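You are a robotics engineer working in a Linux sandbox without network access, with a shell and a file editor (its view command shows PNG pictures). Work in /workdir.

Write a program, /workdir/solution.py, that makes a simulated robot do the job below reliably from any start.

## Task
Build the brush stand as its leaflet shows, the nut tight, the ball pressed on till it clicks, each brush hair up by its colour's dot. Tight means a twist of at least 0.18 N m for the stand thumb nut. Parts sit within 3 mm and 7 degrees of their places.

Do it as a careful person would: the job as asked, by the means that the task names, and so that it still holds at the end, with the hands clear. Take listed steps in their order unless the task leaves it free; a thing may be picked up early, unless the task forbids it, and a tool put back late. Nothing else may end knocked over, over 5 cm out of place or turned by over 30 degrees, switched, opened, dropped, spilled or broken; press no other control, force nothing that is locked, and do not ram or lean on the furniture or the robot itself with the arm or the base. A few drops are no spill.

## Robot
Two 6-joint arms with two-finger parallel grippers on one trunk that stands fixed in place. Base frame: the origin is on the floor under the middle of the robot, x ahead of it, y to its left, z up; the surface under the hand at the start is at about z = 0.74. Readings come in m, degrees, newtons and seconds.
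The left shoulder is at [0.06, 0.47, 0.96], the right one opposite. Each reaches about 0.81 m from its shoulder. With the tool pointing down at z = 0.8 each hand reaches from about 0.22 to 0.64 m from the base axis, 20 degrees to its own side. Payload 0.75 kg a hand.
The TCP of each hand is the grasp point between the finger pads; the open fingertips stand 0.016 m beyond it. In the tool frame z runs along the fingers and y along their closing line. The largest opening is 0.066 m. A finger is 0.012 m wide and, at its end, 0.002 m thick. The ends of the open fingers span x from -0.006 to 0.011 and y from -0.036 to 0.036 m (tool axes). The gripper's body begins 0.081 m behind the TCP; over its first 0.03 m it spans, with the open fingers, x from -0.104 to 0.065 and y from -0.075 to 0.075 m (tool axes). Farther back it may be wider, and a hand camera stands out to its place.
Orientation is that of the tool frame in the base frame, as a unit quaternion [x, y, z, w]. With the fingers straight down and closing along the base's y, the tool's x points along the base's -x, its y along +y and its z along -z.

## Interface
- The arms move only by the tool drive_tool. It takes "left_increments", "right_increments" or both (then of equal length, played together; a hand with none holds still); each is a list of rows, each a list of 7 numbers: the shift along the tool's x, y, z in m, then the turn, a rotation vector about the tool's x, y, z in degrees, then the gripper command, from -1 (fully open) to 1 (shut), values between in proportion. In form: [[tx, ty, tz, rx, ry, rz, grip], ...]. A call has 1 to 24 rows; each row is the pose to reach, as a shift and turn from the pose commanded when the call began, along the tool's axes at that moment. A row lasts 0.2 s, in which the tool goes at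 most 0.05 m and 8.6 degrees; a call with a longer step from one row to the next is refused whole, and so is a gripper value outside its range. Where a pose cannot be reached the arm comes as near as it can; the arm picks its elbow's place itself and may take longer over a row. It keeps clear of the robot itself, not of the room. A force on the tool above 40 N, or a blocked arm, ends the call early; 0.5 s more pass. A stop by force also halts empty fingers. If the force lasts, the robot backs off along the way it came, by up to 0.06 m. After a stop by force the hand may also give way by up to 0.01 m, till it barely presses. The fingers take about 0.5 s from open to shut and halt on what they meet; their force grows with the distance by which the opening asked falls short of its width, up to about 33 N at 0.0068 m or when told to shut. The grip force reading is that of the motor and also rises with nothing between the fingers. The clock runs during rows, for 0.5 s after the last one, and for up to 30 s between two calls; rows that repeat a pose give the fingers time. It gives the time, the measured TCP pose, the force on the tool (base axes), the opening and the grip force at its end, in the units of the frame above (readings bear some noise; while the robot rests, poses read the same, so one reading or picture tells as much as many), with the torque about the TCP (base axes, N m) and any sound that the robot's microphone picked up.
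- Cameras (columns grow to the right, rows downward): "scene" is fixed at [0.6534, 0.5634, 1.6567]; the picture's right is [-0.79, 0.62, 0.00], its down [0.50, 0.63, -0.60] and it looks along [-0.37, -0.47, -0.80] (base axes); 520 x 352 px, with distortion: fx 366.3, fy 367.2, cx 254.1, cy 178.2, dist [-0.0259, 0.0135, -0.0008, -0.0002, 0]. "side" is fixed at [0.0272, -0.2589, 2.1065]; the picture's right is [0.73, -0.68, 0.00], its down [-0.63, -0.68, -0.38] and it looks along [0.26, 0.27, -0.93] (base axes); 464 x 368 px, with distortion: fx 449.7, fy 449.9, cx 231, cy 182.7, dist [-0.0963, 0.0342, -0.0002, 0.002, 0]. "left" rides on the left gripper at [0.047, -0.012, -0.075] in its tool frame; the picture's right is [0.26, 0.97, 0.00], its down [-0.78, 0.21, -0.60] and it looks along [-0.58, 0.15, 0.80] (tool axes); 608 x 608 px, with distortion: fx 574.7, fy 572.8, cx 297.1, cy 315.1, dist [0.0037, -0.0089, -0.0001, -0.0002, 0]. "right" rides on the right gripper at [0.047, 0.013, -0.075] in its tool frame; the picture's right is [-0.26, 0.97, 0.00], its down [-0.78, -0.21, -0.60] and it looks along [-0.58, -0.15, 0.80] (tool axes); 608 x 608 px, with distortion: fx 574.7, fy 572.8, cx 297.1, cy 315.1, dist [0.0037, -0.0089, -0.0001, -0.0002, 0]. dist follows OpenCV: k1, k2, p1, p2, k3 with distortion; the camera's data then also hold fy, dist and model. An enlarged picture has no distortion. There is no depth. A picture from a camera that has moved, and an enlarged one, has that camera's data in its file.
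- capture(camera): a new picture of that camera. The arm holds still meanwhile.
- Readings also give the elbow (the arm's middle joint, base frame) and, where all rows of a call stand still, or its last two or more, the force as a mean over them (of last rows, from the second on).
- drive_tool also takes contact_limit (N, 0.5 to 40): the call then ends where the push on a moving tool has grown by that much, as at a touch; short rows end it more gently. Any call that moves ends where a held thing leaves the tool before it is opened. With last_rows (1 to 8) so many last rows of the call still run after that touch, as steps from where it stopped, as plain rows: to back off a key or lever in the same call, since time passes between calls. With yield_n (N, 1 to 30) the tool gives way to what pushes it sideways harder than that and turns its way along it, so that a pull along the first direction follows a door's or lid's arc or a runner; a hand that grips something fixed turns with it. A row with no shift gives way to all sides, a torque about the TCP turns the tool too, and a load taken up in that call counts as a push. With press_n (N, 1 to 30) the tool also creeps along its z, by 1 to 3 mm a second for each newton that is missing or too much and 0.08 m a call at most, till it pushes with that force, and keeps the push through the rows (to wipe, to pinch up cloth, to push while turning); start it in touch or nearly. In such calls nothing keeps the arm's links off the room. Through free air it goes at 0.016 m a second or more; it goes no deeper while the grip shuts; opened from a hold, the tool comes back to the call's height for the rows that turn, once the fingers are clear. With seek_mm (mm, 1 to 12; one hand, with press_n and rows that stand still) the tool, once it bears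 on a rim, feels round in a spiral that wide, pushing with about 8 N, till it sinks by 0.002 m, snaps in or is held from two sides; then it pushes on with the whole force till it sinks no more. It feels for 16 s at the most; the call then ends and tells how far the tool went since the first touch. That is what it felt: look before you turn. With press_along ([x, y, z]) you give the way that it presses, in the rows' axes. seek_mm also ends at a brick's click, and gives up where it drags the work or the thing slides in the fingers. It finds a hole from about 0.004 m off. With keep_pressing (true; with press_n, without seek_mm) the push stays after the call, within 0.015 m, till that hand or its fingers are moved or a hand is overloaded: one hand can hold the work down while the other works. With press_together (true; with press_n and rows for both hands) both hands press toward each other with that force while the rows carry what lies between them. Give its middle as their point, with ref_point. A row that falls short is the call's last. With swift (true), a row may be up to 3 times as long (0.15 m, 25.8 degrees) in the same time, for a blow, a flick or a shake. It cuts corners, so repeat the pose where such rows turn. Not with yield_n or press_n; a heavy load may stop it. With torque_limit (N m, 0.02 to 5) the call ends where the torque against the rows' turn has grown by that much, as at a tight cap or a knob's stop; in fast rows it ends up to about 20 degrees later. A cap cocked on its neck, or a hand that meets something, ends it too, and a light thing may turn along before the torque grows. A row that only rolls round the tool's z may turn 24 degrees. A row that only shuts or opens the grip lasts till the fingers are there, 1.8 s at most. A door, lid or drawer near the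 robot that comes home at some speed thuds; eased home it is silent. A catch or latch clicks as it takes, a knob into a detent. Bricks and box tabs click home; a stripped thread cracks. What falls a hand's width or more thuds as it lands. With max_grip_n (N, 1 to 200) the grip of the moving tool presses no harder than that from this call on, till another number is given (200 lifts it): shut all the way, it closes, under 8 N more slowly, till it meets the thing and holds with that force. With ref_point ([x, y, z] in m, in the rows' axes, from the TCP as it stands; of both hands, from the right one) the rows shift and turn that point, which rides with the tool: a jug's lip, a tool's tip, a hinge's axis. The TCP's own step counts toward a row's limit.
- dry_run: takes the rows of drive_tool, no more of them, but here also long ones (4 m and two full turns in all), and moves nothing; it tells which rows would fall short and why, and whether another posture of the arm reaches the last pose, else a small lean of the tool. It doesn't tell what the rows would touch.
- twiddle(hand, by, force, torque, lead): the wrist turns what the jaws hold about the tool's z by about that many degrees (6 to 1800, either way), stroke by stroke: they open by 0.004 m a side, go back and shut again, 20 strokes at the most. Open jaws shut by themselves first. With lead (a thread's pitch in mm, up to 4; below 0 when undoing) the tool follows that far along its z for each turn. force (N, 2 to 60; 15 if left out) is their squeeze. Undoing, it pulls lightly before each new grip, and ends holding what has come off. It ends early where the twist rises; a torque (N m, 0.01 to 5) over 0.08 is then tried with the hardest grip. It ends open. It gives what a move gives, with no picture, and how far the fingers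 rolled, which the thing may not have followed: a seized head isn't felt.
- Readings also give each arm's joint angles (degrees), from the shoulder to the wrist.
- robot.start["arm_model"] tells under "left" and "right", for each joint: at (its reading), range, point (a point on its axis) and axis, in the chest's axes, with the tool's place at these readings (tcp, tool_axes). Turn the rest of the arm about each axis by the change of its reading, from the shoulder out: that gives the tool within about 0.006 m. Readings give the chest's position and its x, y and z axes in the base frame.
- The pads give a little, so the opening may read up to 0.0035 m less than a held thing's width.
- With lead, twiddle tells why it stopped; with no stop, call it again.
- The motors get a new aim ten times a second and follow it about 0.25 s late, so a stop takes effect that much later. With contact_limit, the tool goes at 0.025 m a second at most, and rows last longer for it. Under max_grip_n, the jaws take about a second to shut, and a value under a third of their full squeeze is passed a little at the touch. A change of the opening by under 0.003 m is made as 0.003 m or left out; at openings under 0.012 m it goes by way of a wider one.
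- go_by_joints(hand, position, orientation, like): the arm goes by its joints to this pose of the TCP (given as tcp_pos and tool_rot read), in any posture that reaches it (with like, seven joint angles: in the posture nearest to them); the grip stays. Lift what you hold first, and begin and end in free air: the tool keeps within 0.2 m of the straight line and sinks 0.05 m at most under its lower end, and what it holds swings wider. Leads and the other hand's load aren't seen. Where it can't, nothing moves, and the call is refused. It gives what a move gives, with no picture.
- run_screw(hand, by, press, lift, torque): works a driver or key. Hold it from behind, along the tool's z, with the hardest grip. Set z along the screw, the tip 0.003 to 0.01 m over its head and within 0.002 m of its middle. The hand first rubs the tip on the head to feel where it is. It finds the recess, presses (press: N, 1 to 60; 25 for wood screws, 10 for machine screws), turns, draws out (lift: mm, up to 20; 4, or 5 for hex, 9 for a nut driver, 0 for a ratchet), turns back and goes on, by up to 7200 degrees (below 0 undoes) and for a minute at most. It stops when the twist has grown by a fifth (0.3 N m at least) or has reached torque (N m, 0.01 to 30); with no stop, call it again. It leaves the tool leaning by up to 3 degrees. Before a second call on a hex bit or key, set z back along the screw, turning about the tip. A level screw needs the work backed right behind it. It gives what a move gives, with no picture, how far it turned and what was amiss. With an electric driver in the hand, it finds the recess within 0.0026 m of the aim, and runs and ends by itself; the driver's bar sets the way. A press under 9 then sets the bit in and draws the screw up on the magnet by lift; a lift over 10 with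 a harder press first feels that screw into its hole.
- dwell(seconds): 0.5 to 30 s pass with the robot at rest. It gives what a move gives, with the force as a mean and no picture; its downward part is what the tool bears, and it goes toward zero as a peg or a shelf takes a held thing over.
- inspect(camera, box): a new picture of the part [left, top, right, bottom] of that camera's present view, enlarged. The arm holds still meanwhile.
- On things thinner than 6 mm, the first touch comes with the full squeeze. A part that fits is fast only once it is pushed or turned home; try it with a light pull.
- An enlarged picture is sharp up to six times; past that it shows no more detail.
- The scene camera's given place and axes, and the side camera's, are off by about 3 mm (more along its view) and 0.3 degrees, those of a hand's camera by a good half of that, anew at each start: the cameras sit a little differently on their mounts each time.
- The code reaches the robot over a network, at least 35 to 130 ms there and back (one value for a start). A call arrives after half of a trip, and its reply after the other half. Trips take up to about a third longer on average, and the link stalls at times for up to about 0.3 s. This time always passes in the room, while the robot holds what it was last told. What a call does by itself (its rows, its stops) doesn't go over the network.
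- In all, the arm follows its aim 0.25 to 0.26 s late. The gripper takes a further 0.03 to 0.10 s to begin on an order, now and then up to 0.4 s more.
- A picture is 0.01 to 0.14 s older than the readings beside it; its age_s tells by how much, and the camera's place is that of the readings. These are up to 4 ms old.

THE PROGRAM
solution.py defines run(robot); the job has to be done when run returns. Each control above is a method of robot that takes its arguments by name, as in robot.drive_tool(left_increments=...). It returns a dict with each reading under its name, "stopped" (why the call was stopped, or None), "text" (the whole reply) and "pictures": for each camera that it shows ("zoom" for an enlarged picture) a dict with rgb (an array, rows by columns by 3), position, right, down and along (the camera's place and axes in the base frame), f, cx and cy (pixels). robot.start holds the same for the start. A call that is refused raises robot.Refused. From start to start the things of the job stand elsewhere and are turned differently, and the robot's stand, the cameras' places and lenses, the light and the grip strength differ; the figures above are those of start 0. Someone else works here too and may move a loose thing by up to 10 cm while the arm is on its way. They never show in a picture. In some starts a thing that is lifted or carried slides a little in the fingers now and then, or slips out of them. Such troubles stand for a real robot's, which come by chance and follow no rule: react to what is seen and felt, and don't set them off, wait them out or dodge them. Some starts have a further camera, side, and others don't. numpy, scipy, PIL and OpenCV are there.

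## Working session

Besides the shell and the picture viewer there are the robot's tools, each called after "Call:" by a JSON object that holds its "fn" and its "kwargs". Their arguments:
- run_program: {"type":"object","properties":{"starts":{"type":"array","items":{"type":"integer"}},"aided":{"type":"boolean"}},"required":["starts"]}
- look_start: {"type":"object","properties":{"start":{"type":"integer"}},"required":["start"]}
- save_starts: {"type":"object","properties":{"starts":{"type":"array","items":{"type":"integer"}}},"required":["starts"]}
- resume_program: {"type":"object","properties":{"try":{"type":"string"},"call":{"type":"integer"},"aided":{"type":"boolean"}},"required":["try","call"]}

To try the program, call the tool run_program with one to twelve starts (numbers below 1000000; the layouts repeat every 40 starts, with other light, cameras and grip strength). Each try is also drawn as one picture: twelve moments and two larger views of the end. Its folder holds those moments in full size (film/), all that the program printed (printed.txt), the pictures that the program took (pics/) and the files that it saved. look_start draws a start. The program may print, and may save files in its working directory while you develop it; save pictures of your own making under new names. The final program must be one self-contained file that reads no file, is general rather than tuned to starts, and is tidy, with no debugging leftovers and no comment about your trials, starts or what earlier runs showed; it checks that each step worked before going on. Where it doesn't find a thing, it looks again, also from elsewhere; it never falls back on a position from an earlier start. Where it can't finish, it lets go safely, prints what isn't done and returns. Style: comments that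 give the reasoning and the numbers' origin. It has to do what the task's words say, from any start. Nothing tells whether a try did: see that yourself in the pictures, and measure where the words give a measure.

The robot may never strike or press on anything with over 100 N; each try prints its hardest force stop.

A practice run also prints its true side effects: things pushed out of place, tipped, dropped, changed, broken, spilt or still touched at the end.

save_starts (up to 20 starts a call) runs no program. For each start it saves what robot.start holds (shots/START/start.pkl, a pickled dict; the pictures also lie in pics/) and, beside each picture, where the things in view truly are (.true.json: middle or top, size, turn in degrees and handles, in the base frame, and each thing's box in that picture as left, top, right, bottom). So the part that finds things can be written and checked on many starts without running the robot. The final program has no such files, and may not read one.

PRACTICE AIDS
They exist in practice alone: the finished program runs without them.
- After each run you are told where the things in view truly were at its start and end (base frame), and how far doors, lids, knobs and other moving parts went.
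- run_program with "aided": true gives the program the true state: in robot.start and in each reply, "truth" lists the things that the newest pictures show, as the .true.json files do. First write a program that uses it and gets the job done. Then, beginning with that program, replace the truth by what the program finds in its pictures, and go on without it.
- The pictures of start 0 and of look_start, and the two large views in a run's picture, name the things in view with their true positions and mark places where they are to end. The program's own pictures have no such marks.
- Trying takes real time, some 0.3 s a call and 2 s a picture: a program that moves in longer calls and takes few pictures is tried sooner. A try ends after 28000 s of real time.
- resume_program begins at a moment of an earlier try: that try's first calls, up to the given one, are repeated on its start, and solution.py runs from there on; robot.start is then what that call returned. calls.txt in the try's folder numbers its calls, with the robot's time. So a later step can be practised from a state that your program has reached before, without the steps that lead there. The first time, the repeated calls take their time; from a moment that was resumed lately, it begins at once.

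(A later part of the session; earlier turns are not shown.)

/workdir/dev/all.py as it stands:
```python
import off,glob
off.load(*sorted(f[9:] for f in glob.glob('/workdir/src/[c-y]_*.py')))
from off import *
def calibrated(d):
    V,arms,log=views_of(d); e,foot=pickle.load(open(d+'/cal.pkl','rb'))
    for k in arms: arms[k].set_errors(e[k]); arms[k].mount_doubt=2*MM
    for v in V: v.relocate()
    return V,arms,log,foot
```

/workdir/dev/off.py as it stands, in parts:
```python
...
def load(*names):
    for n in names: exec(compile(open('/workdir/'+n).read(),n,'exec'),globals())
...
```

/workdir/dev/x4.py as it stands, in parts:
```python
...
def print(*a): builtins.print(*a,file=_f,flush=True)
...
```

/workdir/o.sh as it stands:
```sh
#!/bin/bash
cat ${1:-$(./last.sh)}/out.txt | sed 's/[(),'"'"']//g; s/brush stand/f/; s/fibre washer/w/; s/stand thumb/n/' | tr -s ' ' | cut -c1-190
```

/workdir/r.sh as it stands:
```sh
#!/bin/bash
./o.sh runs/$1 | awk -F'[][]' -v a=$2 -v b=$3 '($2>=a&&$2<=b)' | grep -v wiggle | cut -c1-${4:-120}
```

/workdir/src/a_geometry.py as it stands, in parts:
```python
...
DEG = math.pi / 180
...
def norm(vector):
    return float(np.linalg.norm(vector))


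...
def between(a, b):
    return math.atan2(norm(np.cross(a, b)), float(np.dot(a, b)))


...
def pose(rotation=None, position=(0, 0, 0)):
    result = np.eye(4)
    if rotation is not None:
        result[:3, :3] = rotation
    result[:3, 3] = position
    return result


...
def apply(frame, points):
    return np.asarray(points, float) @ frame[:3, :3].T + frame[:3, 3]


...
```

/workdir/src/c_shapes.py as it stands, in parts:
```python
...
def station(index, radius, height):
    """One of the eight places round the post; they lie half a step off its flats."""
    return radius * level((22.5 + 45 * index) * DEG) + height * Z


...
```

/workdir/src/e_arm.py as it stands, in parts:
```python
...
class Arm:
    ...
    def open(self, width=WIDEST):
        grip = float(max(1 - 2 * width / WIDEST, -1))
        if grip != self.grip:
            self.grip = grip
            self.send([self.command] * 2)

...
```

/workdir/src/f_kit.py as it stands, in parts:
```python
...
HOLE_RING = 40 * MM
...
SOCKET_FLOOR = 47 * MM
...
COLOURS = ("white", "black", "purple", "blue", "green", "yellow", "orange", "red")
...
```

```bash
cd /workdir && sed -n 60,340p src/i_bench.py
```

```text
    # -- the survey

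    def overlook(self, arm, target):
        """A picture of a place from high above, as steep as the arm can reach."""
        arm.open()
        for tilt in range(-15, 50, 10):
            joints = arm.reach(arm.looking(target, 0.42, heading(target - arm.shoulder), tilt * DEG))
            if joints is not None and gap(arm.balls(joints), arm.surroundings()) > 10 * MM:
                arm.travel(joints)
                break
        return arm.look()

    def sweep(self, arm, shift=0 * Z):
        """Overlapping pictures of an arm's half of the bench."""
        rows = (0.02, 0.18, 0.34) if arm.side == "left" else (-0.08, -0.22, -0.36)
        views = [self.overlook(arm, self.foot.frame[:3, 3] + shift * (1, arm.sign, 0) + (x, y, 0))
                 for k, y in enumerate(rows) for x in (-0.21, -0.05, 0.11)[::(-1) ** k]]
        arm.park()
        return views

    def circle_foot(self, arm):
        """Pictures of the foot from postures as unlike each other as can be had."""
        target, things, options = apply(self.foot.frame, 40 * MM * Z), arm.surroundings(), []
        for distance, azimuth, tilt, roll in self.chance.uniform((0.22, -50, 0, -60), (0.42, 50, 50, 60), (600, 4)):
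            azimuth = heading(target - arm.shoulder) + azimuth * DEG
            joints = arm.reach(arm.looking(target, distance, azimuth, tilt * DEG, roll * DEG, row=-0.1))
            if joints is not None and gap(arm.balls(joints), things) > 20 * MM:
                options.append((distance, joints))
        if not options:
            raise Trouble(f"the {arm.side} arm can't get a view of the foot")
        options = np.array([joints for _, joints in sorted(options, key=first)[:60]])
        weights, chosen, views = (3, 3, 2, 1, 1, 1), [arm.joints], []
        for _ in range(8):
            chosen.append(options[cdist(options * weights, np.multiply(chosen, weights)).min(1).argmax()])
        for joints in sorted(chosen[1:], key=lambda joints: joints[3]):
            arm.travel(joints)
            views.append(arm.look())
        return views

    def survey(self):
        """Calibrate both arms on the foot, whose dots make a good target, and find everything else."""
        views, sightings = [], []

        def take_in(new):
            views.extend(new)
            sightings.extend(Sighting(view, fit) for view in new if (fit := find_foot(self.foot.shape, view)))
            if sightings:
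                self.foot.frame, _ = calibrate(self.arms, sightings)

        for arm in self.arms:
            arm.set_errors(0 * arm.errors)
            arm.park()
        for y, x in itertools.product((0, 0.25, -0.2), (0.5, 0.3)):
            if not sightings:
                take_in([self.overlook(self.arms[0], np.array([x, y, MAT]) + self.chance.uniform(-0.03, 0.03, 3))])
        if not sightings:
            raise Trouble("the foot is not to be seen")
        for arm in self.arms:
            take_in(self.circle_foot(arm))
            take_in(self.sweep(arm))
        # A sound sighting misfits by 2 to 5 standard deviations. A few worse ones
        # are bad fits; more of them mean that the foot was moved meanwhile.
        for _ in range(5):
            self.foot.frame, misfits = calibrate(self.arms, sightings)
            if misfits.max() < 8:
                break
            del sightings[misfits.argmax()]
        if misfits.max() > 20 or any(sum(sighting.view.arm is arm for sighting in sightings) < 5 for arm in self.arms):
            raise Trouble("the views of the foot don't agree")
        # The foot stands 3 cm beyond the board's middle, unless it has been moved.
        board = self.foot.frame @ pose(position=-0.03 * X)
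        for view in views:
            view.arm.mount_doubt = 1.5 * MM
            view.relocate()
        self.find_fixtures(views, board)
        self.find(self.parts, views)

    def find_fixtures(self, views, board):
        for view in views:
            view.balance(board)
        self.board = find_board(views, board)
        self.fixtures = [*furniture(), *board_fixtures(self.board), find_leaflet(views, self.board)]

    # -- finding things again

    def find(self, parts, views, sides=(0.54, 1.2)):
        """Look for parts on and round the board: the large ones first, for they may hide the small."""
        for view in views:
            view.balance(self.board)
        cells = apply(self.board, 0.03 * X) + grid(sides, CELL)
        holes = np.array([*rack_holes(self.board), *(self.place_of(brush)[:3, 3] for brush in self.brushes if self.guide.fitted)])
        for kind in ((True, False), (False, True), (False, False)):
            find_parts([part for part in parts if (part.keyed, part.slender) == kind], views, cells, holes, self.others())

    def take_stock(self):
        """Find all loose parts anew, each time from somewhat other places. Those not seen keep their last place."""
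        self.arms[1].park()
        shift = self.chance.uniform((-0.07, -0.06, 0), (0.07, 0.08, 0))
        views = [view for arm in self.arms for view in self.sweep(arm, shift)]
        before = {part: part.frame for part in self.parts if not part.fitted}
        for part in before:
            part.frame = None
        self.find_fixtures(views, self.board)
        self.find(list(before), views, (0.62, 1.5))
        for part, frame in before.items():
            if part.frame is None:
                part.frame, part.doubtful = frame, True

    def views_round(self, points, radius, screens):
        """Three enlarged pictures of a place, from low down, across its length and from directions unlike each other."""
        def wish(direction):
            return (2 * abs(direction[2] + 0.55) + 40 * abs(direction @ (points[-1] - points[0]))
                    + 4 * max((direction @ unit(middle - view.eye) for view in views), default=0))

        middle, views = np.mean(points, axis=0), []
        arm = self.nearer_arm(middle)
        for _ in range(3):
            arm.travel(vantage(arm, points, screens, wish))
            views.append(arm.look_closely(middle, radius))
            views[-1].balance(self.board)
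        return views

    def confirm(self, part):
        """Look closely where a part is believed to be. If it is there, take its exact pose; else forget its place."""
        others = self.others(part)
        for _ in range(2):
            believed = part.middle
            views = self.views_round(apply(part.frame, np.outer((0.5, 1.5), part.shape.middle)), part.shape.size + 18 * MM, others)
            part.frame = examine(part, part.frame, views, others)
            if likeness(part, part.frame, views, others) < 0.4:
                part.frame = None
                return False
            # Farther off than this, it may have been cut by a picture's edge.
            if norm(part.middle - believed) < 10 * MM:
                break
        return True

    def guesses(self, part):
        """Where to look for a part: where it was last, at its place, round about, and then anywhere on the bench."""
        if part.frame is not None:
            part.last_seen = part.middle
            yield part.frame
            if norm((part.last_seen - self.place_of(part)[:3, 3])[:2]) < 10 * MM:
                yield shifted(self.place_of(part), part.drop * Z)
        earlier = part.guesses
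        if part.last_seen is not None:
            arm = self.nearer_arm(spot := np.array([*part.last_seen[:2], MAT]))
            self.find([part], [self.overlook(arm, target) for target in circle(spot, 0.11, 5)[0]])
        yield from part.guesses[:4] + earlier
        self.take_stock()
        yield from part.guesses

    def locate(self, part):
        tried = []
        for guess in self.guesses(part):
            middle, part.frame = apply(guess, part.shape.middle), None
            if all(norm(middle - other) > 10 * MM for other in tried):
                tried.append(middle)
                part.frame = guess
                if self.confirm(part):
                    part.guesses = []
                    return
        raise Trouble(f"the {part.name} is not to be seen")

    def move_stand(self, frame):
        """Take the foot to be in this pose, level on the board, and all that is on it to have gone along."""
        back, self.foot.frame = inverse(self.foot.frame), pose(about_z(heading(frame[:, 0])), (*frame[:2, 3], MAT))
        for part in self.parts:
            if part.fitted:
                part.frame = self.foot.frame @ back @ part.frame

    def fit_disc(self, disc, views, doubt):
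        """A fit of a disc on the post; its square hole lets it turn by 4 degrees either way."""
        return max((Fit(disc.shape, disc.frame @ pose(about_z(angle * DEG)), views, [doubt, doubt, 0.3 * MM, 1e-4, 1e-4, 4 * DEG],
                        self.others(disc), reach=10) for angle in (0, -4, 4, -8, 8)), key=lambda fit: fit.hits)

    def locate_stand(self):
        """Find the foot again, with all that is on it, and see how the discs with the holes are turned."""
        arm = self.nearer_arm(self.foot.middle)
        for target in circle(self.foot.middle, 0.06, 5)[0]:
            if fit := find_foot(Group(self.stand()), self.overlook(arm, target)):
                self.move_stand(fit.frame)
                break
        loose = self.others(self.foot, *(part for part in self.parts if part.fitted))
        views = self.views_round([apply(self.foot.frame, 55 * MM * Z)], 0.1, loose)
        fit = Fit(self.foot.shape, self.foot.frame, views, [3 * MM] * 3 + [1e-4, 1e-4, 3 * DEG], self.others(self.foot),
                  pivot=0 * Z, reach=14)
        if fit.support < 0.45:
            raise Trouble("the stand is not to be seen")
        self.move_stand(fit.frame)
        self.foot_doubtful = False
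        for disc in (self.sockets, self.guide):
            if disc.fitted:
                disc.frame = self.fit_disc(disc, views, 0.5 * MM).frame
                self.centre(disc)

    # -- measuring from close by

    def measure(self, part, views, reach, doubt=(3 * MM, 3 * MM, 1.5 * MM)):
        """Refine the pose of a part at rest that is within reach of where it is believed to be."""
        if in_rack(part, part.frame):
            floor = MAT + RACK_STEP * (part.frame[2, 3] > MAT + 0.6 * RACK_STEP)
            part.frame = shifted(part.frame, (floor - part.frame[2, 3]) * Z)
        others, lean = self.others(part), (2 if part.keyed else 0.3) * DEG
        slips = [(aligned(part, part.frame, view, reach, others) - part.frame)[:3, 3] for view in views]
        doubt, axes = [*doubt, lean, lean, 5 * DEG], None
        if part.slender:
            # One camera sees only a short piece of it, which tells little of its place along itself or its lean to the eye.
            lean = (0.05 if views[0].arm is views[-1].arm else 2) * DEG
            side = unit(np.cross(part.middle - views[0].eye, part.axis))
            doubt, axes = [2 * MM, 2 * MM, 0.3 * MM, lean, 2 * DEG, lean], np.c_[side, np.cross(part.axis, side), part.axis]
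        fit = max((Fit(part.shape, part.frame, views, doubt, others, axes=axes, reach=10, slips=slips)
                   for slips in (0, slips)), key=lambda fit: fit.hits)
        # Where nothing is, grain and chance edges give a support of up to a third.
        if fit.support < 0.42:
            raise Trouble(f"the {part.name} is not where it should be")
        part.frame = fit.frame

    def stand_shift(self, view):
        """How far from its known place a view shows the stand, which is the error left in that view's pose."""
        stand = self.stand()
        fit = Fit(Group(stand), self.foot.frame, [view], [0.5 * MM] * 3 + [1e-4] * 3, self.others(*stand), reach=10)
        shift = (fit.frame - self.foot.frame)[:3, 3]
        if fit.count > 100 and (fit.support < 0.35 or norm(shift[:2]) > 3 * MM):
            self.foot_doubtful = True
            raise Trouble("the stand has moved")
        return shift * (fit.hits > 60)

    def hole_shift(self, view, hole):
        """How far from where it is expected a view shows a hole of the racks."""
        shape, guess, others = rack_hole_shape(), pose(position=hole), [brush for brush in self.brushes if brush.frame is not None]
        fit = Fit(shape, match(shape, guess, view, 6 * MM, others, Z)[1], [view], [2 * MM, 2 * MM, *[1e-5] * 4], others, reach=3)
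        return (fit.frame - guess)[:3, 3] * (fit.support > 0.42)

    def at_stand(self, frame):
        return norm((frame - self.foot.frame)[:2, 3]) < 0.05

    def as_seen(self, part, goal, view):
        """A part's goal, shifted to where a view shows the stand or the rack that it is at."""
        if in_rack(part, goal):
            return shifted(goal, self.hole_shift(view, (*goal[:2, 3], MAT)))
        return shifted(goal, self.stand_shift(view)) if self.at_stand(goal) else goal

    def watch(self, arm, views):
        """Measure how the load sits in the hand; it may have slid or swivelled between the pads."""
        part, tool, others = arm.load, arm.tool, self.others(arm.load)
        pinch = apply(inverse(arm.in_hand), (FINGER_MIDDLE, 0, FINGER_TIP - PINCH))
        axes, doubt = tool[:3, :3], [1 * MM, 0.5 * MM, 1 * MM, 0.7 * DEG, 3 * DEG, 2 * DEG]
        if part.slender:
            # If it were free to, a fit would slide along the handle's taper to suit a blurred width.
            axes, doubt = axes @ swing(Z, arm.in_hand[:3, 2] * (1, 0, 1)), [1 * MM, 0.5 * MM, 0.3 * MM, 1 * DEG, 3 * DEG, 1 * DEG]

        def fit_from(guess):
            return Fit(part.shape, guess, views, doubt, others, axes=axes, pivot=pinch, reach=10)

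        def search(guesses):
            guesses = [aligned(part, guess, views[-1], 8 * MM, others) for guess in guesses]
            if part.slender:
                guesses = [tool @ between_pads(inverse(tool) @ guess) for guess in guesses]
            return max(map(fit_from, guesses), key=lambda fit: fit.hits)

        fit = fit_from(tool @ arm.in_hand)
        if fit.support < 0.75:
            # Each step swings the part's far end by about 3 mm. One outline of the ball can't tell its swing.
            at_pinch, step = tool @ arm.in_hand @ pose(position=pinch), 3 * MM / part.shape.size * tool[:3, 1]
            swung = search(nudged(at_pinch, np.r_[0 * Z, k * step]) @ pose(position=-pinch)
                           for k in ([0] if part.shape.smooth else range(-6, 7)))
            fit = swung if swung.hits > 1.15 * fit.hits else fit
        if fit.support < 0.42 and part.keyed:
            # Only a dish or disc has edges enough to tell how far it has sunk away from the camera.
            fit = search(shifted(tool @ arm.in_hand, -depth * MM * Z) for depth in (3, 6, 9, 12))
        if fit.support < 0.42 or not arm.holds(part):
            raise Trouble(f"the {part.name} has slipped")
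        part.frame, arm.in_hand = fit.frame, inverse(tool) @ fit.frame
```

```bash
cd /workdir && cat src/e_arm.py
```

```text
# ---------------------------------------------------------------------------
# One arm: where it truly is, and moving it there without touching anything
# ---------------------------------------------------------------------------

# How far the readings may be out, as standard deviations: six joint zeros, the
# shoulder's place (3) and lean (2), the camera's place (3) and turn (3) on the hand.
ERROR_SIZES = np.r_[[0.4 * DEG] * 3, [2 * DEG] * 3, [4 * MM] * 3, [0.5 * DEG] * 2, [1.5 * MM] * 3, [0.15 * DEG] * 3]
# A joint rests off its command by a sag per N m of weight, and stops short of
# it by a friction band (both from commands against readings in free air).
SAG = np.array([0, 0.165, 0.1, 0.75, 0.3, 0.7]) * DEG
BAND = np.array([0.08, 0.3, 0.3, 0.16, 0.19, 0.18]) * DEG
BAND_PER_LOAD = np.array([0, 0.065, 0.03, 0, 0, 0]) * DEG


class Trouble(Exception):
    """A step did not work; it may be tried again."""


@functools.lru_cache(maxsize=None)
def hand_balls(opening_mm, sign):
    """The hand as balls (x, y, z, radius) in the tool's frame, from pictures of it by the other hand."""
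    balls = [(x, y, -86, 17) for x in (-11, 7) for y in range(-64, 65, 16)]
    balls += [(0, 0, -115, 36), (0, 0, -150, 32), (0, 0, -180, 32), (0, 0, -205, 32)]
    balls += [(-38, 0, -114, 15), (-68, 0, -120, 28), (-90, 0, -112, 28)]
    balls += [(35, -8 * sign, -90, 9), (54, -13 * sign, -82, 14)]
    balls += [(x, sense * (opening_mm / 2 + 14), -64, 14) for x in (-13, 3, 19) for sense in (-1, 1)]
    balls = list(np.array(balls) * MM)
    for sense, height in itertools.product((-1, 1), (16, 13, 9, 5, 0, -5, -11, -17, -24, -31, -39, -47, -55)):
        corners = finger_corners(opening_mm * MM, sense, height * MM)
        for start, end in zip(corners, np.roll(corners, 1, axis=0)):
            count = math.ceil(norm(end - start) / (7 * MM))
            balls += [(*point, 0) for point in np.linspace(start, end, count, endpoint=False)]
    return np.array(balls)


def gap(balls, things):
    """The least distance from these balls to those things."""
    least = 1.0
    for thing in things:
        local = (balls[:, :3] - thing.frame[:3, 3]) @ thing.frame[:3, :3]
        near = ((local - thing.shape.middle) ** 2).sum(1) < (thing.shape.size + balls[:, 3] + min(least, 0.03)) ** 2
        if near.any():
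            least = min(least, (thing.shape.distance(local[near]) - balls[near, 3]).min())
    return least


class Arm:
    def __init__(self, robot, side, obstacles):
        self.robot, self.side, self.obstacles = robot, side, obstacles
        self.sign = 1 if side == "left" else -1
        self.senses = np.array([-self.sign, 1, 1, -self.sign, 1, -self.sign])
        start = robot.start
        self.shoulder = np.round(np.add(start["chest position"], start["arm_model"][side]["point"][1]), 3)
        self.set_errors(np.zeros(len(ERROR_SIZES)))
        self.heard_snap = False
        self.read(start)
        self.mount = inverse(self.reported) @ camera_pose(start["pictures"][side])
        self.mount_doubt = 4 * MM
        self.gains = np.ones(3)
        self.other = None
        self.grip = -1.0
        self.load, self.in_hand = None, None
        self.command, self.aim, self.trend = self.joints, self.joints, np.zeros(6)
        self.command_known = False
        self.unlucky = []

    # -- where the arm is

    def read(self, reply):
        self.reported = pose(Rotation.from_quat(reply[f"{self.side}_tool_rot"]).as_matrix(),
                             reply[f"{self.side}_tcp_pos"])
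        self.joints = np.delete(reply[f"{self.side}_joint angles"], 2) * DEG * self.senses
        self.opening = reply[f"{self.side}_grip_width"]
        self.twist = reply[f"{self.side}_moment"][2]
        self.heard_snap |= "snap" in str(reply.get("heard"))

    def set_errors(self, errors):
        self.errors = errors
        self.base = pose(turn([*errors[9:11], 0]), self.shoulder + errors[6:9])

    def nominal(self, joints):
        return shifted(links(joints)[0], self.shoulder)

    def forward(self, joints):
        return self.base @ links(joints + self.errors[:6])[0]

    def corrected(self, reported, joints):
        """The true pose for a reported one; the pose reading is finer than the joints'."""
        return self.forward(joints) @ inverse(self.nominal(joints)) @ reported

    @property
    def tool(self):
        return self.corrected(self.reported, self.joints)

    @property
    def true_mount(self):
        return nudged(self.mount, self.errors[11:])

    # -- planning

    def solutions(self, tool):
        return [read for joints in postures(inverse(self.base) @ tool) if spare(read := joints - self.errors[:6]) > 0]

    def reach(self, tool, near=None):
        """The posture for a pose, nearest to near or else least twisted; None if there is none."""
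        near = np.zeros(6) if near is None else near
        return min(self.solutions(tool), key=lambda joints: abs(joints - near).sum(), default=None)

    def straight(self, joints, goal, step=5 * MM):
        """Postures along the straight way from these joints to a pose; None if the arm can't follow it."""
        start = self.forward(joints)
        move = difference(goal, start)
        count = max(1, math.ceil(max(norm(move[:3]), 0.1 * norm(move[3:])) / step))
        path = [joints]
        for k in range(1, count + 1):
            path.append(self.reach(nudged(start, move * k / count), path[-1]))
            # A jump means that the wrist flips or passes its straight, singular posture.
            if path[-1] is None or abs(path[-1] - path[-2]).max() > 4 * DEG + 1.2 * DEG * step / MM:
                return None
        return path[1:]

    def arc(self, joints, centre, angle):
        """Postures that turn the tool about the upright through centre, as far as the arm can follow."""
        start, path = self.forward(joints), [joints]
        for part in np.linspace(0, angle, math.ceil(abs(angle) / (6 * DEG)) + 1)[1:]:
            step = self.straight(path[-1], pose(about_z(part), centre) @ shifted(start, -centre), 15 * MM)
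            if step is None:
                break
            path += step
        return path[1:]

    def looking(self, target, distance, azimuth, tilt, roll=0.0, row=-0.22):
        """The pose that shows the target in the upper part of the picture, clear of the fingers."""
        rotation = tool_axes(azimuth, tilt, roll)
        return pose(rotation, target - rotation @ apply(self.mount, distance * unit(np.array([0, row, 1.0]))))

    def balls(self, joints, opening=None, carried=None):
        """The arm beyond its plinth, the hand and what it carries (a shape and its pose in the hand) as balls."""
        tool, elbow, wrist, _ = links(joints + self.errors[:6])
        hand = hand_balls(round((self.opening if opening is None else opening) / MM), self.sign)
        if carried:
            hand = np.vstack([hand, np.pad(apply(carried[1], carried[0].skin), ((0, 0), (0, 1)))])
        limbs = np.vstack([np.linspace(0.6 * elbow, elbow, 3), np.linspace(elbow, wrist, 10)])
        points = apply(self.base, np.vstack([apply(tool, hand[:, :3]), limbs]))
        return np.c_[points, np.r_[hand[:, 3], [0.045] * 3, [0.032] * 10]]

    def bulk(self, joints):
        return Thing(f"{self.side} arm", Cluster(self.balls(joints, carried=self.carried)), np.eye(4))

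    def surroundings(self):
        """All that the arm must keep off, the other arm included."""
        return self.obstacles() + [self.other.bulk(self.other.joints)]

    @property
    def carried(self):
        return (self.load.shape, self.in_hand) if self.load else None

    def route(self, goal):
        """Corners of a free way to a posture; None if none is found.

        The direct way is tried first, then ways with the shoulder raised. Failing these, two trees
        grow from the ends into open air till they meet: straight up and back, then by chance steps.
        """
        def room(joints):
            return gap(self.balls(joints, carried=self.carried), things)

        @functools.lru_cache(maxsize=None)
        def clear(a, b):
            a, b = np.array(a), np.array(b)
            count = 2 + int(abs(b - a) @ (0.6, 0.6, 0.45, 0.2, 0.22, 0.12) / 0.015)
            for joints in np.linspace(a, b, count)[np.argsort(np.arange(count) % 5, kind="stable")]:
                # Lagging joints stray by a centimetre, so keep 2 cm, but less where an end is that tight.
                place = self.forward(joints)[:3, 3]
                if room(joints) < min(0.02, *(there - MM + 0.15 * norm(place - end) for end, there in ends)):
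                    return False
            return True

        def free(*corners):
            return all(clear(tuple(a), tuple(b)) for a, b in itertools.pairwise(sparing_wrist(corners)))

        def node(path):
            return min(room(path[-1]), 0.04) + 0.1 * min(self.forward(path[-1])[2, 3] - TABLE, 0.35), path

        def trunks(end):
            yield 0, [end]
            for direction in (Z, -self.forward(end)[:3, 2]):
                path = [end]
                for _ in range(10):
                    step = self.straight(path[-1], shifted(self.forward(path[-1]), 14 * MM * direction), 15 * MM)
                    if not step or room(step[-1]) < min(room(end) - MM, 8 * MM):
                        break
                    yield node(path := path + step)

        def branch(tree):
            return max(tree, key=lambda item: item[0] + chance.normal(0, 0.01))[1]

        things, start, chance = self.surroundings(), self.joints, np.random.default_rng(0)
        ends = [(self.forward(end)[:3, 3], min(room(end), max(room(bent(end, end)), 5 * MM))) for end in (start, goal)]
        lifts = np.pad([(0, 0), (-7, 0), (-14, 8), (-22, 4), (-38, 18)], ((0, 0), (1, 3))) * DEG
        for a, b in sorted(itertools.product(range(5), repeat=2), key=sum):
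            if free(*(way := [start, *np.clip([start + lifts[a], goal + lifts[b]], LOWEST, HIGHEST), goal])):
                return sparing_wrist(way)[1:]
        trees = list(trunks(start)), list(trunks(goal))
        for _, tree in itertools.product(range(500), trees):
            path = branch(tree)
            step = chance.uniform(0.1, 1) * chance.normal(lifts[1], np.array([12, 10, 15, 25, 20, 30]) * DEG)
            if free(path[-1], joints := np.clip(path[-1] + step, LOWEST, HIGHEST)):
                tree.append(node(path + [joints]))
                early, late = (branch(side) for side in trees)
                if free(early[-1], late[-1]):
                    rest, way = early + late[::-1], [start]
                    while len(rest) > 1:
                        rest = next(rest[k:] for k in range(len(rest) - 1, 0, -1) if k == 1 or free(rest[0], rest[k]))
                        way.append(rest[0])
                    return sparing_wrist(way)[1:]
        return None

    # -- moving

    def jump(self, goal):
        """Go to a near posture by the joints. Unlike rows, this needs no knowledge of the last command."""
        joints = goal - SAG * gravity_torques(goal)
        tool = self.nominal(joints)
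        self.check(joints, self.robot.go_by_joints(
            hand=self.side, position=tool[:3, 3].tolist(), orientation=Rotation.from_matrix(tool[:3, :3]).as_quat().tolist(),
            like=np.insert(joints * self.senses / DEG, 2, 0).tolist()))
        self.aim, self.command_known = goal, True

    def check(self, command, reply):
        """Take in a move's reply. If it stopped, fell short or took another posture, the command is unknown."""
        self.read(reply)
        self.command = command
        if reply["stopped"] or "out of reach" in reply["text"] or abs(self.joints - command).max() > 20 * DEG:
            self.command, self.aim, self.command_known = self.joints, self.joints, False
            raise Trouble(reply["stopped"] or f"the {self.side} arm did not get there")

    def follow(self, path, pace=1.0, rest=2, push=0.0, **options):
        """Drive through these postures, leading each joint by its sag and friction.

        push is a force with which the fingertips are to bear down.
        """
        commands = [self.command]
        for joints in path:
            step = joints - self.aim
            self.trend = np.where(abs(step) > 0.02 * DEG, np.sign(step), self.trend)
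            self.aim = joints
            load = gravity_torques(joints, push)
            goal = joints - SAG * load + self.trend * (BAND + BAND_PER_LOAD * abs(load))
            commands += self.rows_between(commands[-1], goal, pace)
        self.send(commands[1:] + commands[-1:] * rest, **options)

    def rows_between(self, start, goal, pace):
        """A joint move cut into rows that keep under a row's 0.05 m and 8.6 degrees."""
        count = 1
        while True:
            rows = np.linspace(start, goal, count + 1)
            poses = [self.nominal(joints) for joints in rows]
            steps = np.linalg.norm(np.reshape([difference(a, b) for a, b in zip(poses, poses[1:])], (-1, 2, 3)), axis=2)
            excess = max(*steps.max(0) / (0.04, 8 * DEG), abs(goal - start).max() / count / (14 * DEG)) / pace
            if excess <= 1:
                return list(rows[1:])
            count = math.ceil(count * excess)

    def send(self, commands, **options):
        for begin in range(0, len(commands), 24):
            batch = commands[begin:begin + 24]
            back = inverse(self.nominal(self.command))
            steps = [back @ self.nominal(joints) for joints in batch]
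            rows = [[*step[:3, 3].tolist(), *(turn_vector(step) / DEG).tolist(), self.grip] for step in steps]
            self.check(batch[-1], self.robot.drive_tool(**{f"{self.side}_increments": rows}, **options))

    def travel(self, goal):
        """Go to a posture through free air. Rows can't bend the wrist through straight, so that is left to a jump."""
        if not self.command_known:
            self.jump(self.joints)
        corners = [] if np.allclose(goal, self.aim) else self.route(goal)
        if corners is None:
            raise Trouble(f"no free way for the {self.side} arm")
        for _, (corner, *rest) in itertools.groupby(corners, key=lambda joints: joints[4] > 0):
            if corner[4] * self.aim[4] < 0:
                self.jump(corner)
            self.follow([corner, *rest], pace=0.8)
            self.check_lag()

    def slide(self, goal, step=5 * MM, **options):
        """Go straight to a pose, a step to a row."""
        path = self.straight(self.aim, goal, step)
        if path is None:
            raise Trouble(f"the {self.side} arm can't go straight there")
        self.follow(path, **options)
        self.check_lag()

    def check_lag(self):
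        """In free air the tool comes to within 7 mm of its aim."""
        if norm(difference(self.tool, self.aimed)[:3]) > 14 * MM:
            raise Trouble(f"something holds the {self.side} arm back")

    @property
    def aimed(self):
        return self.forward(self.aim)

    def move_to(self, goal, step=5 * MM, **options):
        """Slide to a pose, allowing for the amount by which the tool now misses its aim."""
        self.slide(nudged(goal, difference(self.aimed, self.tool)), step, **options)

    def move_by(self, shift, step=5 * MM, **options):
        self.slide(shifted(self.aimed, shift), step, **options)

    def home_in(self, goal, tolerance):
        """Bring the load to a pose from above.

        Each arrival scatters by half a millimetre, and friction spoils small corrections.
        So it arrives anew, always from the same side, until one arrival is good.
        """
        aim = goal @ inverse(self.in_hand)
        run_up = 12 * MM * Z + 4 * MM * np.cross(Z, unit(goal[:3, 3] - self.shoulder))
        for attempt in range(1, 11):
            self.slide(shifted(aim, run_up), 7 * MM, rest=0)
            self.slide(aim, 3 * MM, rest=0)
            here = self.tool @ self.in_hand
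            miss = difference(goal, here)
            if max(norm(miss[:2]) / tolerance, abs(miss[2]) / (2.5 * MM), norm(miss[3:]) / (1.5 * DEG)) < 0.4 + 0.07 * attempt:
                return
            aim = nudged(here, miss * max(1 / attempt, 0.4)) @ inverse(here) @ aim

    def wiggle(self, radius):
        """Once round a small level circle, which frees the joints' friction and a part on a chamfer."""
        ring = [shifted(self.aimed, shift) for shift in circle(0 * Z, radius, 8)[0]]
        self.follow([joints for goal in ring if (joints := self.reach(goal, self.aim)) is not None] + [self.aim])

    def park(self):
        """Draw back in front of the own shoulder, out of the other arm's way."""
        self.travel(self.reach(pose(tool_axes(0, 0), self.shoulder + (0.2, 0, 0.12))))

    def open(self, width=WIDEST):
        grip = float(max(1 - 2 * width / WIDEST, -1))
        if grip != self.grip:
            self.grip = grip
            self.send([self.command] * 2)

    def shut(self):
        self.grip = 1.0
        self.send([self.command] * 4)

    def holds(self, part):
        """Whether the shut fingers stand as wide as the part; their pads give by up to 3.5 mm."""
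        return self.grip == 1 and -4.5 * MM < self.opening - part.width < 1.5 * MM

    # -- looking

    def look(self):
        return View(self.robot.capture(camera=self.side)["pictures"][self.side], self)

    def look_closely(self, point, radius):
        """An enlarged picture of a ball of this radius about the point."""
        picture = self.robot.start["pictures"][self.side]
        width = picture["rgb"].shape[1]
        local = apply(inverse(self.tool @ self.true_mount), point)
        scale = picture["f"] / max(local[2], 0.02)
        # Six times is as much as the camera resolves.
        half = int(np.clip(radius * scale, width / 12, width / 2))
        x, y = np.clip(local[:2] * scale + (picture["cx"], picture["cy"]), half, width - half).astype(int).tolist()
        reply = self.robot.inspect(camera=self.side, box=[x - half, y - half, x + half, y + half])
        return View(reply["pictures"]["zoom"], self)
```

```bash
cd /workdir && cat dev/t_log.py dev/t_truth.py | head -80; cat dev/x7.py | head -40; ./r.sh 054_start264 1355 1410 | cut -c1-170
```

```text
import time, pickle
_OUT=[]
def say(*a):
    s=' '.join(np.array2string(np.asarray(x),precision=2,suppress_small=True,max_line_width=200) if isinstance(x,np.ndarray) else ('%.4g'%x if isinstance(x,float) else str(x)) for x in a)
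    _OUT.append('[%d] '%Log.n+s)
class Log:
    n=0
    def __init__(s, robot):
        s.r=robot; s.log=[]; s.start=robot.start; s.Refused=robot.Refused
        s.log.append(('start',{},s.strip(robot.start)))
    def strip(s,r):
        r=dict(r); r['pictures']={c:{k:v for k,v in p.items() if k!='rgb'} for c,p in r.get('pictures',{}).items()}; r['call']=Log.n
        return r
    def __getattr__(s,n):
        def f(**k):
            Log.n+=1
            t=time.time()
            if Log.n>2700: raise RuntimeError('too many calls')
            try: r=getattr(s.r,n)(**k)
            except s.Refused as e: Log.n-=1; say('REFUSED',n,e,np.array(k.get('like',0)).round()); raise
            rr=s.strip(r); rr['real']=time.time()-t; s.log.append((n,k,rr))
            if r.get('stopped'): say('STOPPED',n,r['stopped'])
            return r
        return f
    def note(s,**k): s.log.append(('note',k,{}))
    def save(s):
        pickle.dump(s.log,open('log.pkl','wb')); open('out.txt','w').write('\n'.join(_OUT)+'\n')
def truth(robot,name):
    return [t for t in robot.start['truth'] if name in t['name']][0]
def run(robot):
    robot=Log(robot)
    try: main(robot)
    except Exception:
        import traceback; say('EXCEPTION',traceback.format_exc()[-900:]); print('EXCEPTION')
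    finally: robot.save()
def true_frame(part, t, off):
    """rough frame from a truth entry"""
    R=about_z(t['yaw']*DEG)
    if t['tilt']>60 and 'sleeve' in part.name: R=about_y(math.pi/2)
    return pose(R,np.array(t['centre'])+off)@pose(position=-part.shape.middle)
def true_fixtures(foot):
    def blk(n,s,p,close=False): return Thing(n,Block(s),foot@pose(position=p),close)
    return [Thing('table',Block((1,1.6,.1)),pose(position=(.7,0,TABLE-.05)),True),blk('mat',(.32,.8,.024),(-.035,0,-.012),True),
      blk('rest',(.032,.007,.008),(-.14,.045,.004)),blk('rack',(.03,.21,.035),(0,-.256,.0175)),blk('rack',(.03,.21,.035),(-.088,-.256,.0175)),
      Thing('leaflet',Block((.02,.5,.4)),foot@pose(about_y(35*DEG),(.17,0,-.012))@pose(position=(.01,0,.2)))]
def goj(A,p,R):
    r=A.robot.go_by_joints(hand=A.side,position=[float(x) for x in p],orientation=[float(x) for x in Rot.from_matrix(R).as_quat()]); A.take(r); A.cp=np.array(p,float); A.cR=R; return r
def main(robot):
    T={t['name']:np.array(t['centre']) for t in robot.start['truth']}
    F=T['brush stand foot']*[1,1,0]+[0,0,0.78]
    rng=np.random.default_rng(2)
    arms={s:Arm(robot,s) for s in SG}
    for s,A in arms.items(): goj(A,[0.3,-SG[s]*0.45,1.05],down(0))
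    for s,A in arms.items():
        cam=np.array([.047,.0125*SG[s],-.075]); 
        n=0
        while n<60:
            al=np.array([rng.uniform(-.6,-.3),-.12*SG[s],.88]); al/=np.linalg.norm(al)
            R=down(SG[s]*45+rng.uniform(-70,70),rng.uniform(-15,60) if n%2 else rng.uniform(25,60),rng.uniform(-25,25))@Rz(rng.uniform(-1,1)*(2.8 if n%4==0 else 0.3))
            p=F-R@(cam+al*rng.uniform(.2,.40))+rng.normal(0,.01,3)
            q=ik(s,p,R)
            if q is None or q[4]<.25 or (p+R@cam)[2]<.87: continue
            q0=ik(s,A.cp,A.cR); ok=True
            for t in np.linspace(0,1,20):
                pp,RR=fk(s,q0+(q-q0)*t)
                pts=pp+np.array([[0,.04,.016],[0,0,0],[0,-.04,.016],[-.11,.03,-.1],[-.11,-.03,-.1],[0,.08,-.07],[0,-.08,-.07],[.07,0,-.08],[0,0,-.2]])@RR.T
                d=pts-F; lim=np.where((d[:,1]<-.11)&(d[:,0]>-.16),.975,np.where(np.hypot(d[:,0],d[:,1])<.07,.93,.83))
                if (pts[:,2]<lim).any() or pts[:,0].max()>F[0]+.13: ok=False
            if not ok: continue
            jmove(A,p,R); robot.capture(camera=s); n+=1
        goj(A,[0.3,-SG[s]*0.1,1.05],down(0));goj(A,[0.3,-SG[s]*0.45,1.05],down(0))
```

```bash
cd /workdir && cat r.sh; grep -n "PLAN .*brush\|lower\|DONE fit .*brush" runs/053_start237/out.txt | tail -28 | cut -c1-150; awk '/PLAN blue brush/{f=1} f{print} /DONE fit blue brush/{if(f)exit}' runs/053_start237/out.txt | cut -c1-160
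```

```text
#!/bin/bash
./o.sh runs/$1 | awk -F'[][]' -v a=$2 -v b=$3 '($2>=a&&$2<=b)' | grep -v wiggle | cut -c1-${4:-120}
233:[883]   lower True 1 calls 0.5 [-141.5   90. ]
245:[912]   lower True 1 calls 0.1 [-142.5   89.2]
257:[941]   lower True 1 calls -0.5 [-148.7   88.3]
272:[974]   lower True 2 calls -0.3 [-0.8 -1.9]
279:[999] PLAN black brush right slant 45   strain 0.4 0.0 crowd 0.0 0.3  cpu 0
288:[1031]   lower True 8 calls -1.8 [1.9 1. ]
290:[1035] DONE fit black brush
291:[1035] PLAN white brush right slant 45   strain 0.5 0.1 crowd 1.5 0.9  cpu 2
300:[1069]   lower True 8 calls -1.9 [1.2 0.4]
302:[1073] DONE fit white brush
303:[1073] PLAN purple brush left slant 55   strain 0.9 0.3 crowd 0.3 0.0  cpu 3
312:[1103]   lower True 8 calls -0.5 [ 1.2 -1.1]
314:[1107] DONE fit purple brush
315:[1107] PLAN red brush right slant 35   strain 0.2 0.1 crowd 0.0 0.7  cpu 1
324:[1144]   lower True 8 calls -2.0 [0.5 0.5]
326:[1148] DONE fit red brush
327:[1148] PLAN blue brush right slant 45   strain 0.3 0.2 crowd 0.0 0.0  cpu 0
336:[1176]   lower True 8 calls -1.5 [ 1.1 -1.1]
338:[1180] DONE fit blue brush
339:[1180] PLAN orange brush right slant 45   strain 0.4 0.2 crowd 0.0 0.0  cpu 0
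348:[1211]   lower True 8 calls -1.9 [ 1.7 -0.3]
350:[1215] DONE fit orange brush
351:[1215] PLAN green brush right slant 45   strain 0.3 0.3 crowd 0.0 0.0  cpu 0
363:[1257]   lower True 8 calls -1.8 [ 1.1 -0.2]
365:[1261] DONE fit green brush
366:[1261] PLAN yellow brush right slant 45   strain 0.3 0.2 crowd 0.0 0.9  cpu 4
375:[1291]   lower True 8 calls -1.5 [ 1.8 -0.4]
377:[1295] DONE fit yellow brush
[1148] PLAN blue brush right slant 45   strain 0.3 0.2 crowd 0.0 0.0  cpu 0
[1152]   measure 0.94/71 err [-1.0, 1.7, -0.0] lean 2/T178 h -47.0
[1155]   measure 0.96/154 err [-1.0, 1.9, -0.0] lean 2/T178 h -47.0
[1158]   picked 8.8 [33.0]
[1162]   watch 0.98/145  [ 0.4 -0.9 -0.8] [ 0.3 -0.1 -0.3] err [-0.6, 0.5, -0.2] lean 1/T180
[1162]   stand 0.63/717 [ 0.9 -0.1 -0.6]
[1166]   home_in 2 [ 0.5 -0.2 -0.1]
[1168]   watch 0.89/157  [ 0.4 -0.1 -0.7] [ 0.1  0.2 -0.1] err [0.3, 0.0, -0.2] lean 0/T180
[1168]   stand 0.63/713 [ 0.8 -0.1 -0.5]
[1176]   lower True 8 calls -1.5 [ 1.1 -1.1]
[1180]   measure 0.94/193 err [-0.1, 0.7, 0.0] lean 2/T178 h 0.1
[1180] DONE fit blue brush
```

```bash
cd /workdir && cat > dev/dev5.py <<'E'
"""per brush release at the stand: in-hand estimate before, measured after, truth after"""
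from all import *
import pickle,glob,sys
C=COLOURS; rows=[]
for f in sorted(glob.glob('/workdir/runs/%s/log.pkl'%sys.argv[1])):
    log=pickle.load(open(f,'rb'))
    for i,l in enumerate(log):
        if l[0]=='note' and l[1].get('name')=='let_go':
            st=l[1]['state']; A=st['arms'][l[1]['args'][0]=='right']
            if A['load'] is None or A['load']<8: continue
            k=A['load']-8; seat=st['foot']@pose(position=station(k,HOLE_RING,SOCKET_FLOOR))
            ms=[(j,m[1]) for j,m in enumerate(log[i+1:i+14]) if m[0]=='note']
            if len(ms)<2 or ms[0][1]['name']!='measure': continue
            before=ms[0][1]['state']['parts'][k+8]['frame']; after=ms[1][1]['state']['parts'][k+8]['frame']
            if norm((before-seat)[:3,3])>.01: continue
            tr=[t for m in log[i+1:i+60] for t in (m[2].get('truth') or ()) if t['name'].startswith(C[k])]
            tb=[t for m in log[i-3:i] for t in (m[2].get('truth') or ()) if t['name'].startswith(C[k])]
            T={t['name']:t for m in log[i-60:i+20] for t in (m[2].get('truth') or ())}
            F=T['brush stand foot']; c=np.mean([T[n]['centre'][:2] for n in('brush stand foot','stand thumb nut','socket disc','guide disc')],0)
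            a=(F['yaw']+90+22.5+45*k)*DEG; t=tr[min(5,len(tr)-1)]
            d=(np.array(t['centre'][:2])-c-0.04*np.array([math.cos(a),math.sin(a)]))*1000
            mid=lambda fr:(apply(fr,.095*Z)-apply(seat,.095*Z))[:2]*1e3
            rows.append((f.split('/')[3][4:],st['n'],C[k],180-t['tilt'],norm(d),'est lean',between(after[:3,2],Z)/DEG,'mid',norm(mid(after)),'err',norm(mid(after)-d),'| before z',(before-seat)[2,3]*1e3,tb[-1]['centre'][2]*1e3-893 if tb else -9,'lean',between(before[:3,2],Z)/DEG,'tip',norm((before-seat)[:2,3])*1e3))
pickle.dump(rows,open('/tmp/rows.pkl','wb'))
for lean in(0,1):
    R=[r for r in rows if (r[3]>0)==lean]; M=np.array([[r[i] for i in(4,6,8,10,12,13,15,17)] for r in R])
    print('leaning' if lean else 'upright',len(R),'cols: true dev, est lean, est dev, err, z est, z true, lean before, tip before')
    print(np.percentile(M,[5,25,50,75,95],axis=0).round(1))
for r in rows:
    if r[4]>2.6: print(*['%.1f'%x if isinstance(x,float) else x for x in r])
import collections
print(sorted(collections.Counter((round(r[13]),r[3]>0) for r in rows).items()))
print(sorted(collections.Counter((r[2],r[3]>0) for r in rows).items()))
E
./py dev/dev5.py '05[234]_*'
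```

```text
upright 131 cols: true dev, est lean, est dev, err, z est, z true, lean before, tip before
[[ 0.3  0.   0.2  0.2 -0.8  0.   0.1  0.3]
 [ 0.5  0.1  0.5  0.4 -0.4  1.   0.2  0.8]
 [ 0.8  0.2  0.7  0.7 -0.1  1.   0.3  1.2]
 [ 1.1  0.3  1.2  1.1  0.3  1.   0.4  1.8]
 [ 2.   0.5  2.   1.5  1.2  2.   0.6  2.5]]
leaning 52 cols: true dev, est lean, est dev, err, z est, z true, lean before, tip before
[[ 0.8  0.6  0.7  0.2 -0.8  0.   0.1  0.4]
 [ 1.6  1.3  1.4  0.6 -0.4  0.   0.2  0.9]
 [ 2.   1.5  1.9  0.8 -0.1  1.   0.3  1.4]
 [ 2.9  1.6  2.2  1.1  0.2  1.   0.4  2. ]
 [ 3.3  1.9  3.1  1.7  1.5  2.4  0.7  2.5]]
start153 1162 yellow 2 3.2 est lean 1.7 mid 2.5 err 0.8 | before z 0.3 0.0 lean 0.2 tip 0.6
start188 1027 purple 1 3.1 est lean 1.4 mid 2.4 err 0.9 | before z -0.4 0.0 lean 0.3 tip 0.4
start188 1153 blue 0 2.8 est lean 0.2 mid 2.5 err 0.3 | before z 0.8 1.0 lean 0.5 tip 2.8
start190 1327 white 1 2.9 est lean 1.3 mid 1.9 err 1.0 | before z 0.1 1.0 lean 0.3 tip 2.1
start190 1401 red 1 3.5 est lean 1.5 mid 2.4 err 1.1 | before z 0.7 3.0 lean 0.2 tip 1.6
start235 1185 orange 2 2.9 est lean 1.6 mid 2.2 err 1.0 | before z -0.3 0.0 lean 0.2 tip 2.3
start236 1103 blue 1 2.9 est lean 1.6 mid 2.0 err 0.8 | before z -0.7 1.0 lean 0.3 tip 0.7
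start237 1031 black 2 2.9 est lean 1.6 mid 1.9 err 1.1 | before z -0.5 0.0 lean 0.4 tip 1.7
start237 1176 blue 2 3.2 est lean 1.5 mid 2.6 err 0.6 | before z -0.0 1.0 lean 0.1 tip 2.0
start237 1291 yellow 1 3.1 est lean 1.3 mid 3.1 err 0.6 | before z -0.4 0.0 lean 0.1 tip 2.6
start239 1110 red 1 2.7 est lean 1.3 mid 1.4 err 1.5 | before z 1.8 3.0 lean 0.3 tip 0.2
start264 1102 red 2 3.1 est lean 3.6 mid 1.4 err 4.4 | before z 2.0 3.0 lean 0.4 tip 1.0
start269 1161 black 3 4.0 est lean 2.7 mid 3.3 err 0.7 | before z 2.5 0.0 lean 0.3 tip 2.5
start269 1293 purple 2 3.2 est lean 1.3 mid 2.6 err 1.3 | before z -0.5 0.0 lean 0.1 tip 0.3
start271 1215 blue 2 3.6 est lean 1.8 mid 2.2 err 1.8 | before z 0.2 1.0 lean 0.6 tip 0.7
start271 1251 orange 1 3.0 est lean 1.6 mid 2.1 err 1.0 | before z -0.1 2.0 lean 0.2 tip 0.4
[((0, False), 29), ((0, True), 22), ((1, False), 82), ((1, True), 22), ((2, False), 14), ((2, True), 5), ((3, False), 5), ((3, True), 3), ((4, False), 1)]
[(('black', False), 17), (('black', True), 5), (('blue', False), 14), (('blue', True), 9), (('green', False), 17), (('green', True), 6), (('orange', False), 17), (('orange', True), 6), (('purple', False), 18), (('purple', True), 5), (('red', False), 12), (('red', True), 11), (('white', False), 19), (('white', True), 4), (('yellow', False), 17), (('yellow', True), 6)]
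```

```bash
cd /workdir && for r in runs/05[34]_*; do echo "$(basename $r) $(awk '/DONE tighten/{f=1} f&&/holes/{print} f&&/stroke|DONE true_up|TROUBLE in (true_up|stance_at)/{print}' $r/out.txt | sed -E 's/.*holes.*yaw ([-0-9.]+)\/T0,?([-0-9]+).*yaw ([-0-9.]+)\/T0,?([-0-9]+).*\] ([-0-9.]+)$/(s \1|\2 g \3|\4 f \5)/; s/.*stroke.*/./; s/.*DONE true_up.*/DONE/' | head -22 | tr -d '\n' | cut -c1-230)"; done
```

```text
053_start221 (s -2.7|-3 g -3.2|-4 f 0.5)...(s 2.2|1 g 4.9|4 f 0.6)...(s -2.6|-3 g -3.5|-4 f 0.5)DONE(s -2.3|-3 g -3.1|-4 f 0.5)(s -2.1|-3 g -2.6|-3 f 0.6)
053_start234 (s -4.5|-5 g -5.1|-6 f -1.4)...(s -2.3|-3 g -1.2|-2 f -1.4)DONE(s -2.3|-3 g -1.3|-2 f -1.4)(s -2.0|-3 g -0.9|-1 f -1.3)
053_start235 (s -3.5|-4 g -4.0|-5 f -0.5)...(s -0.6|-1 g 1.0|0 f -0.4)DONE(s -0.6|-1 g 0.9|0 f -0.5)(s -0.2|-1 g 0.8|0 f -0.5)
053_start236 (s -1.6|-2 g -2.1|-2 f 1.6)...(s 1.6|1 g 2.8|2 f 1.6)DONE(s 1.6|1 g 2.8|2 f 1.6)(s 2.0|2 g 2.9|2 f 1.6)
053_start237 (s -3.3|-3 g -3.8|-4 f -0.2)...(s -2.3|-2 g -2.4|-2 f 0.2)..(s -0.1|0 g 1.3|1 f 0.2)DONE(s 2.1|2 g 3.9|4 f 1.8)(s 2.6|3 g 3.9|4 f 1.8)
053_start238 (s -3.8|-3 g -4.3|-4 f -0.7)...(s -1.3|-1 g 0.0|0 f -0.7)DONE(s -1.4|-1 g 0.1|0 f -0.7)(s -1.4|-1 g -0.2|0 f -0.7)
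053_start239 (s -4.2|-4 g -4.7|-4 f -1.1)...(s -1.5|-1 g -0.0|0 f -1.1)DONE(s -1.5|-1 g 0.0|0 f -1.1)(s -1.4|-1 g -0.2|0 f -1.0)
053_start257 (s -3.5|-4 g -4.0|-4 f -0.5)...(s -0.7|-1 g 0.2|0 f -0.4)DONE(s -0.7|-1 g 0.1|0 f -0.5)(s -0.4|0 g 0.4|0 f -0.5)
054_start245 (s -2.4|-3 g -2.9|-3 f 0.7)...(s -0.9|-1 g -0.5|-1 f 0.8)DONE(s -0.9|-1 g -0.5|-1 f 0.8)(s -0.7|-1 g -0.2|-1 f 0.8)
054_start247 (s -7.1|-8 g -7.7|-8 f -4.0)...(s -2.7|-3 g -0.6|-1 f -4.0).(s -3.9|-4 g -2.8|-3 f -4.0)DONE(s -3.9|-4 g -2.8|-3 f -4.0)(s -3.7|-4 g -2.7|-3 f -4.0)
054_start252 (s -3.4|-4 g -3.8|-4 f -0.3)...(s 0.8|1 g 2.8|3 f -0.2).(s 0.7|1 g 2.4|2 f -0.2)..(s -1.8|-2 g -1.9|-2 f -0.2).(s -0.5|-1 g 0.3|0 f -0.2)DONE(s -0.4|-1 g 0.4|0 f -0.2)(s -0.4|-1 g 0.4|0 f -0.2)
054_start259 (s -3.5|-3 g -3.9|-4 f -0.4)...(s -2.4|-2 g -2.7|-3 f -0.4)..(s -0.8|-1 g -0.1|0 f -0.4)DONE(s -0.8|-1 g -0.2|0 f -0.4)(s -0.8|-1 g -0.2|0 f -0.4)
054_start264 (s -3.7|-3 g -4.4|-4 f -0.5)...(s 0.7|1 g 3.1|3 f -0.4).(s -0.8|-1 g 0.6|1 f -0.4)DONE(s -0.8|-1 g 0.8|1 f -0.4)(s -0.8|-1 g 0.5|1 f -0.4)
054_start265 (s -3.5|-4 g -4.1|-4 f -0.2)...(s -1.6|-2 g -0.8|-1 f -0.1)DONE(s -1.5|-2 g -0.9|-1 f -0.2)(s -1.5|-2 g -0.8|-1 f -0.2)
054_start269 (s -2.4|-2 g -2.9|-3 f 0.7)...(s 0.1|0 g 1.4|2 f 0.7)DONE(s 0.0|0 g 1.3|2 f 0.7)(s 0.4|0 g -0.1|0 f 0.7)
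054_start271 (s -4.6|-5 g -5.3|-5 f -1.3)...(s -1.1|-1 g 0.0|0 f -1.3)DONE(s -1.1|-1 g 0.1|0 f -1.3)(s -1.1|-1 g -0.3|0 f -1.3)(s -1.1|-1 g -0.1|0 f -1.3)(s -1.1|-1 g -0.1|0 f -1.2)(s -1.1|-1 g 0.0|0 f -1.3)
```

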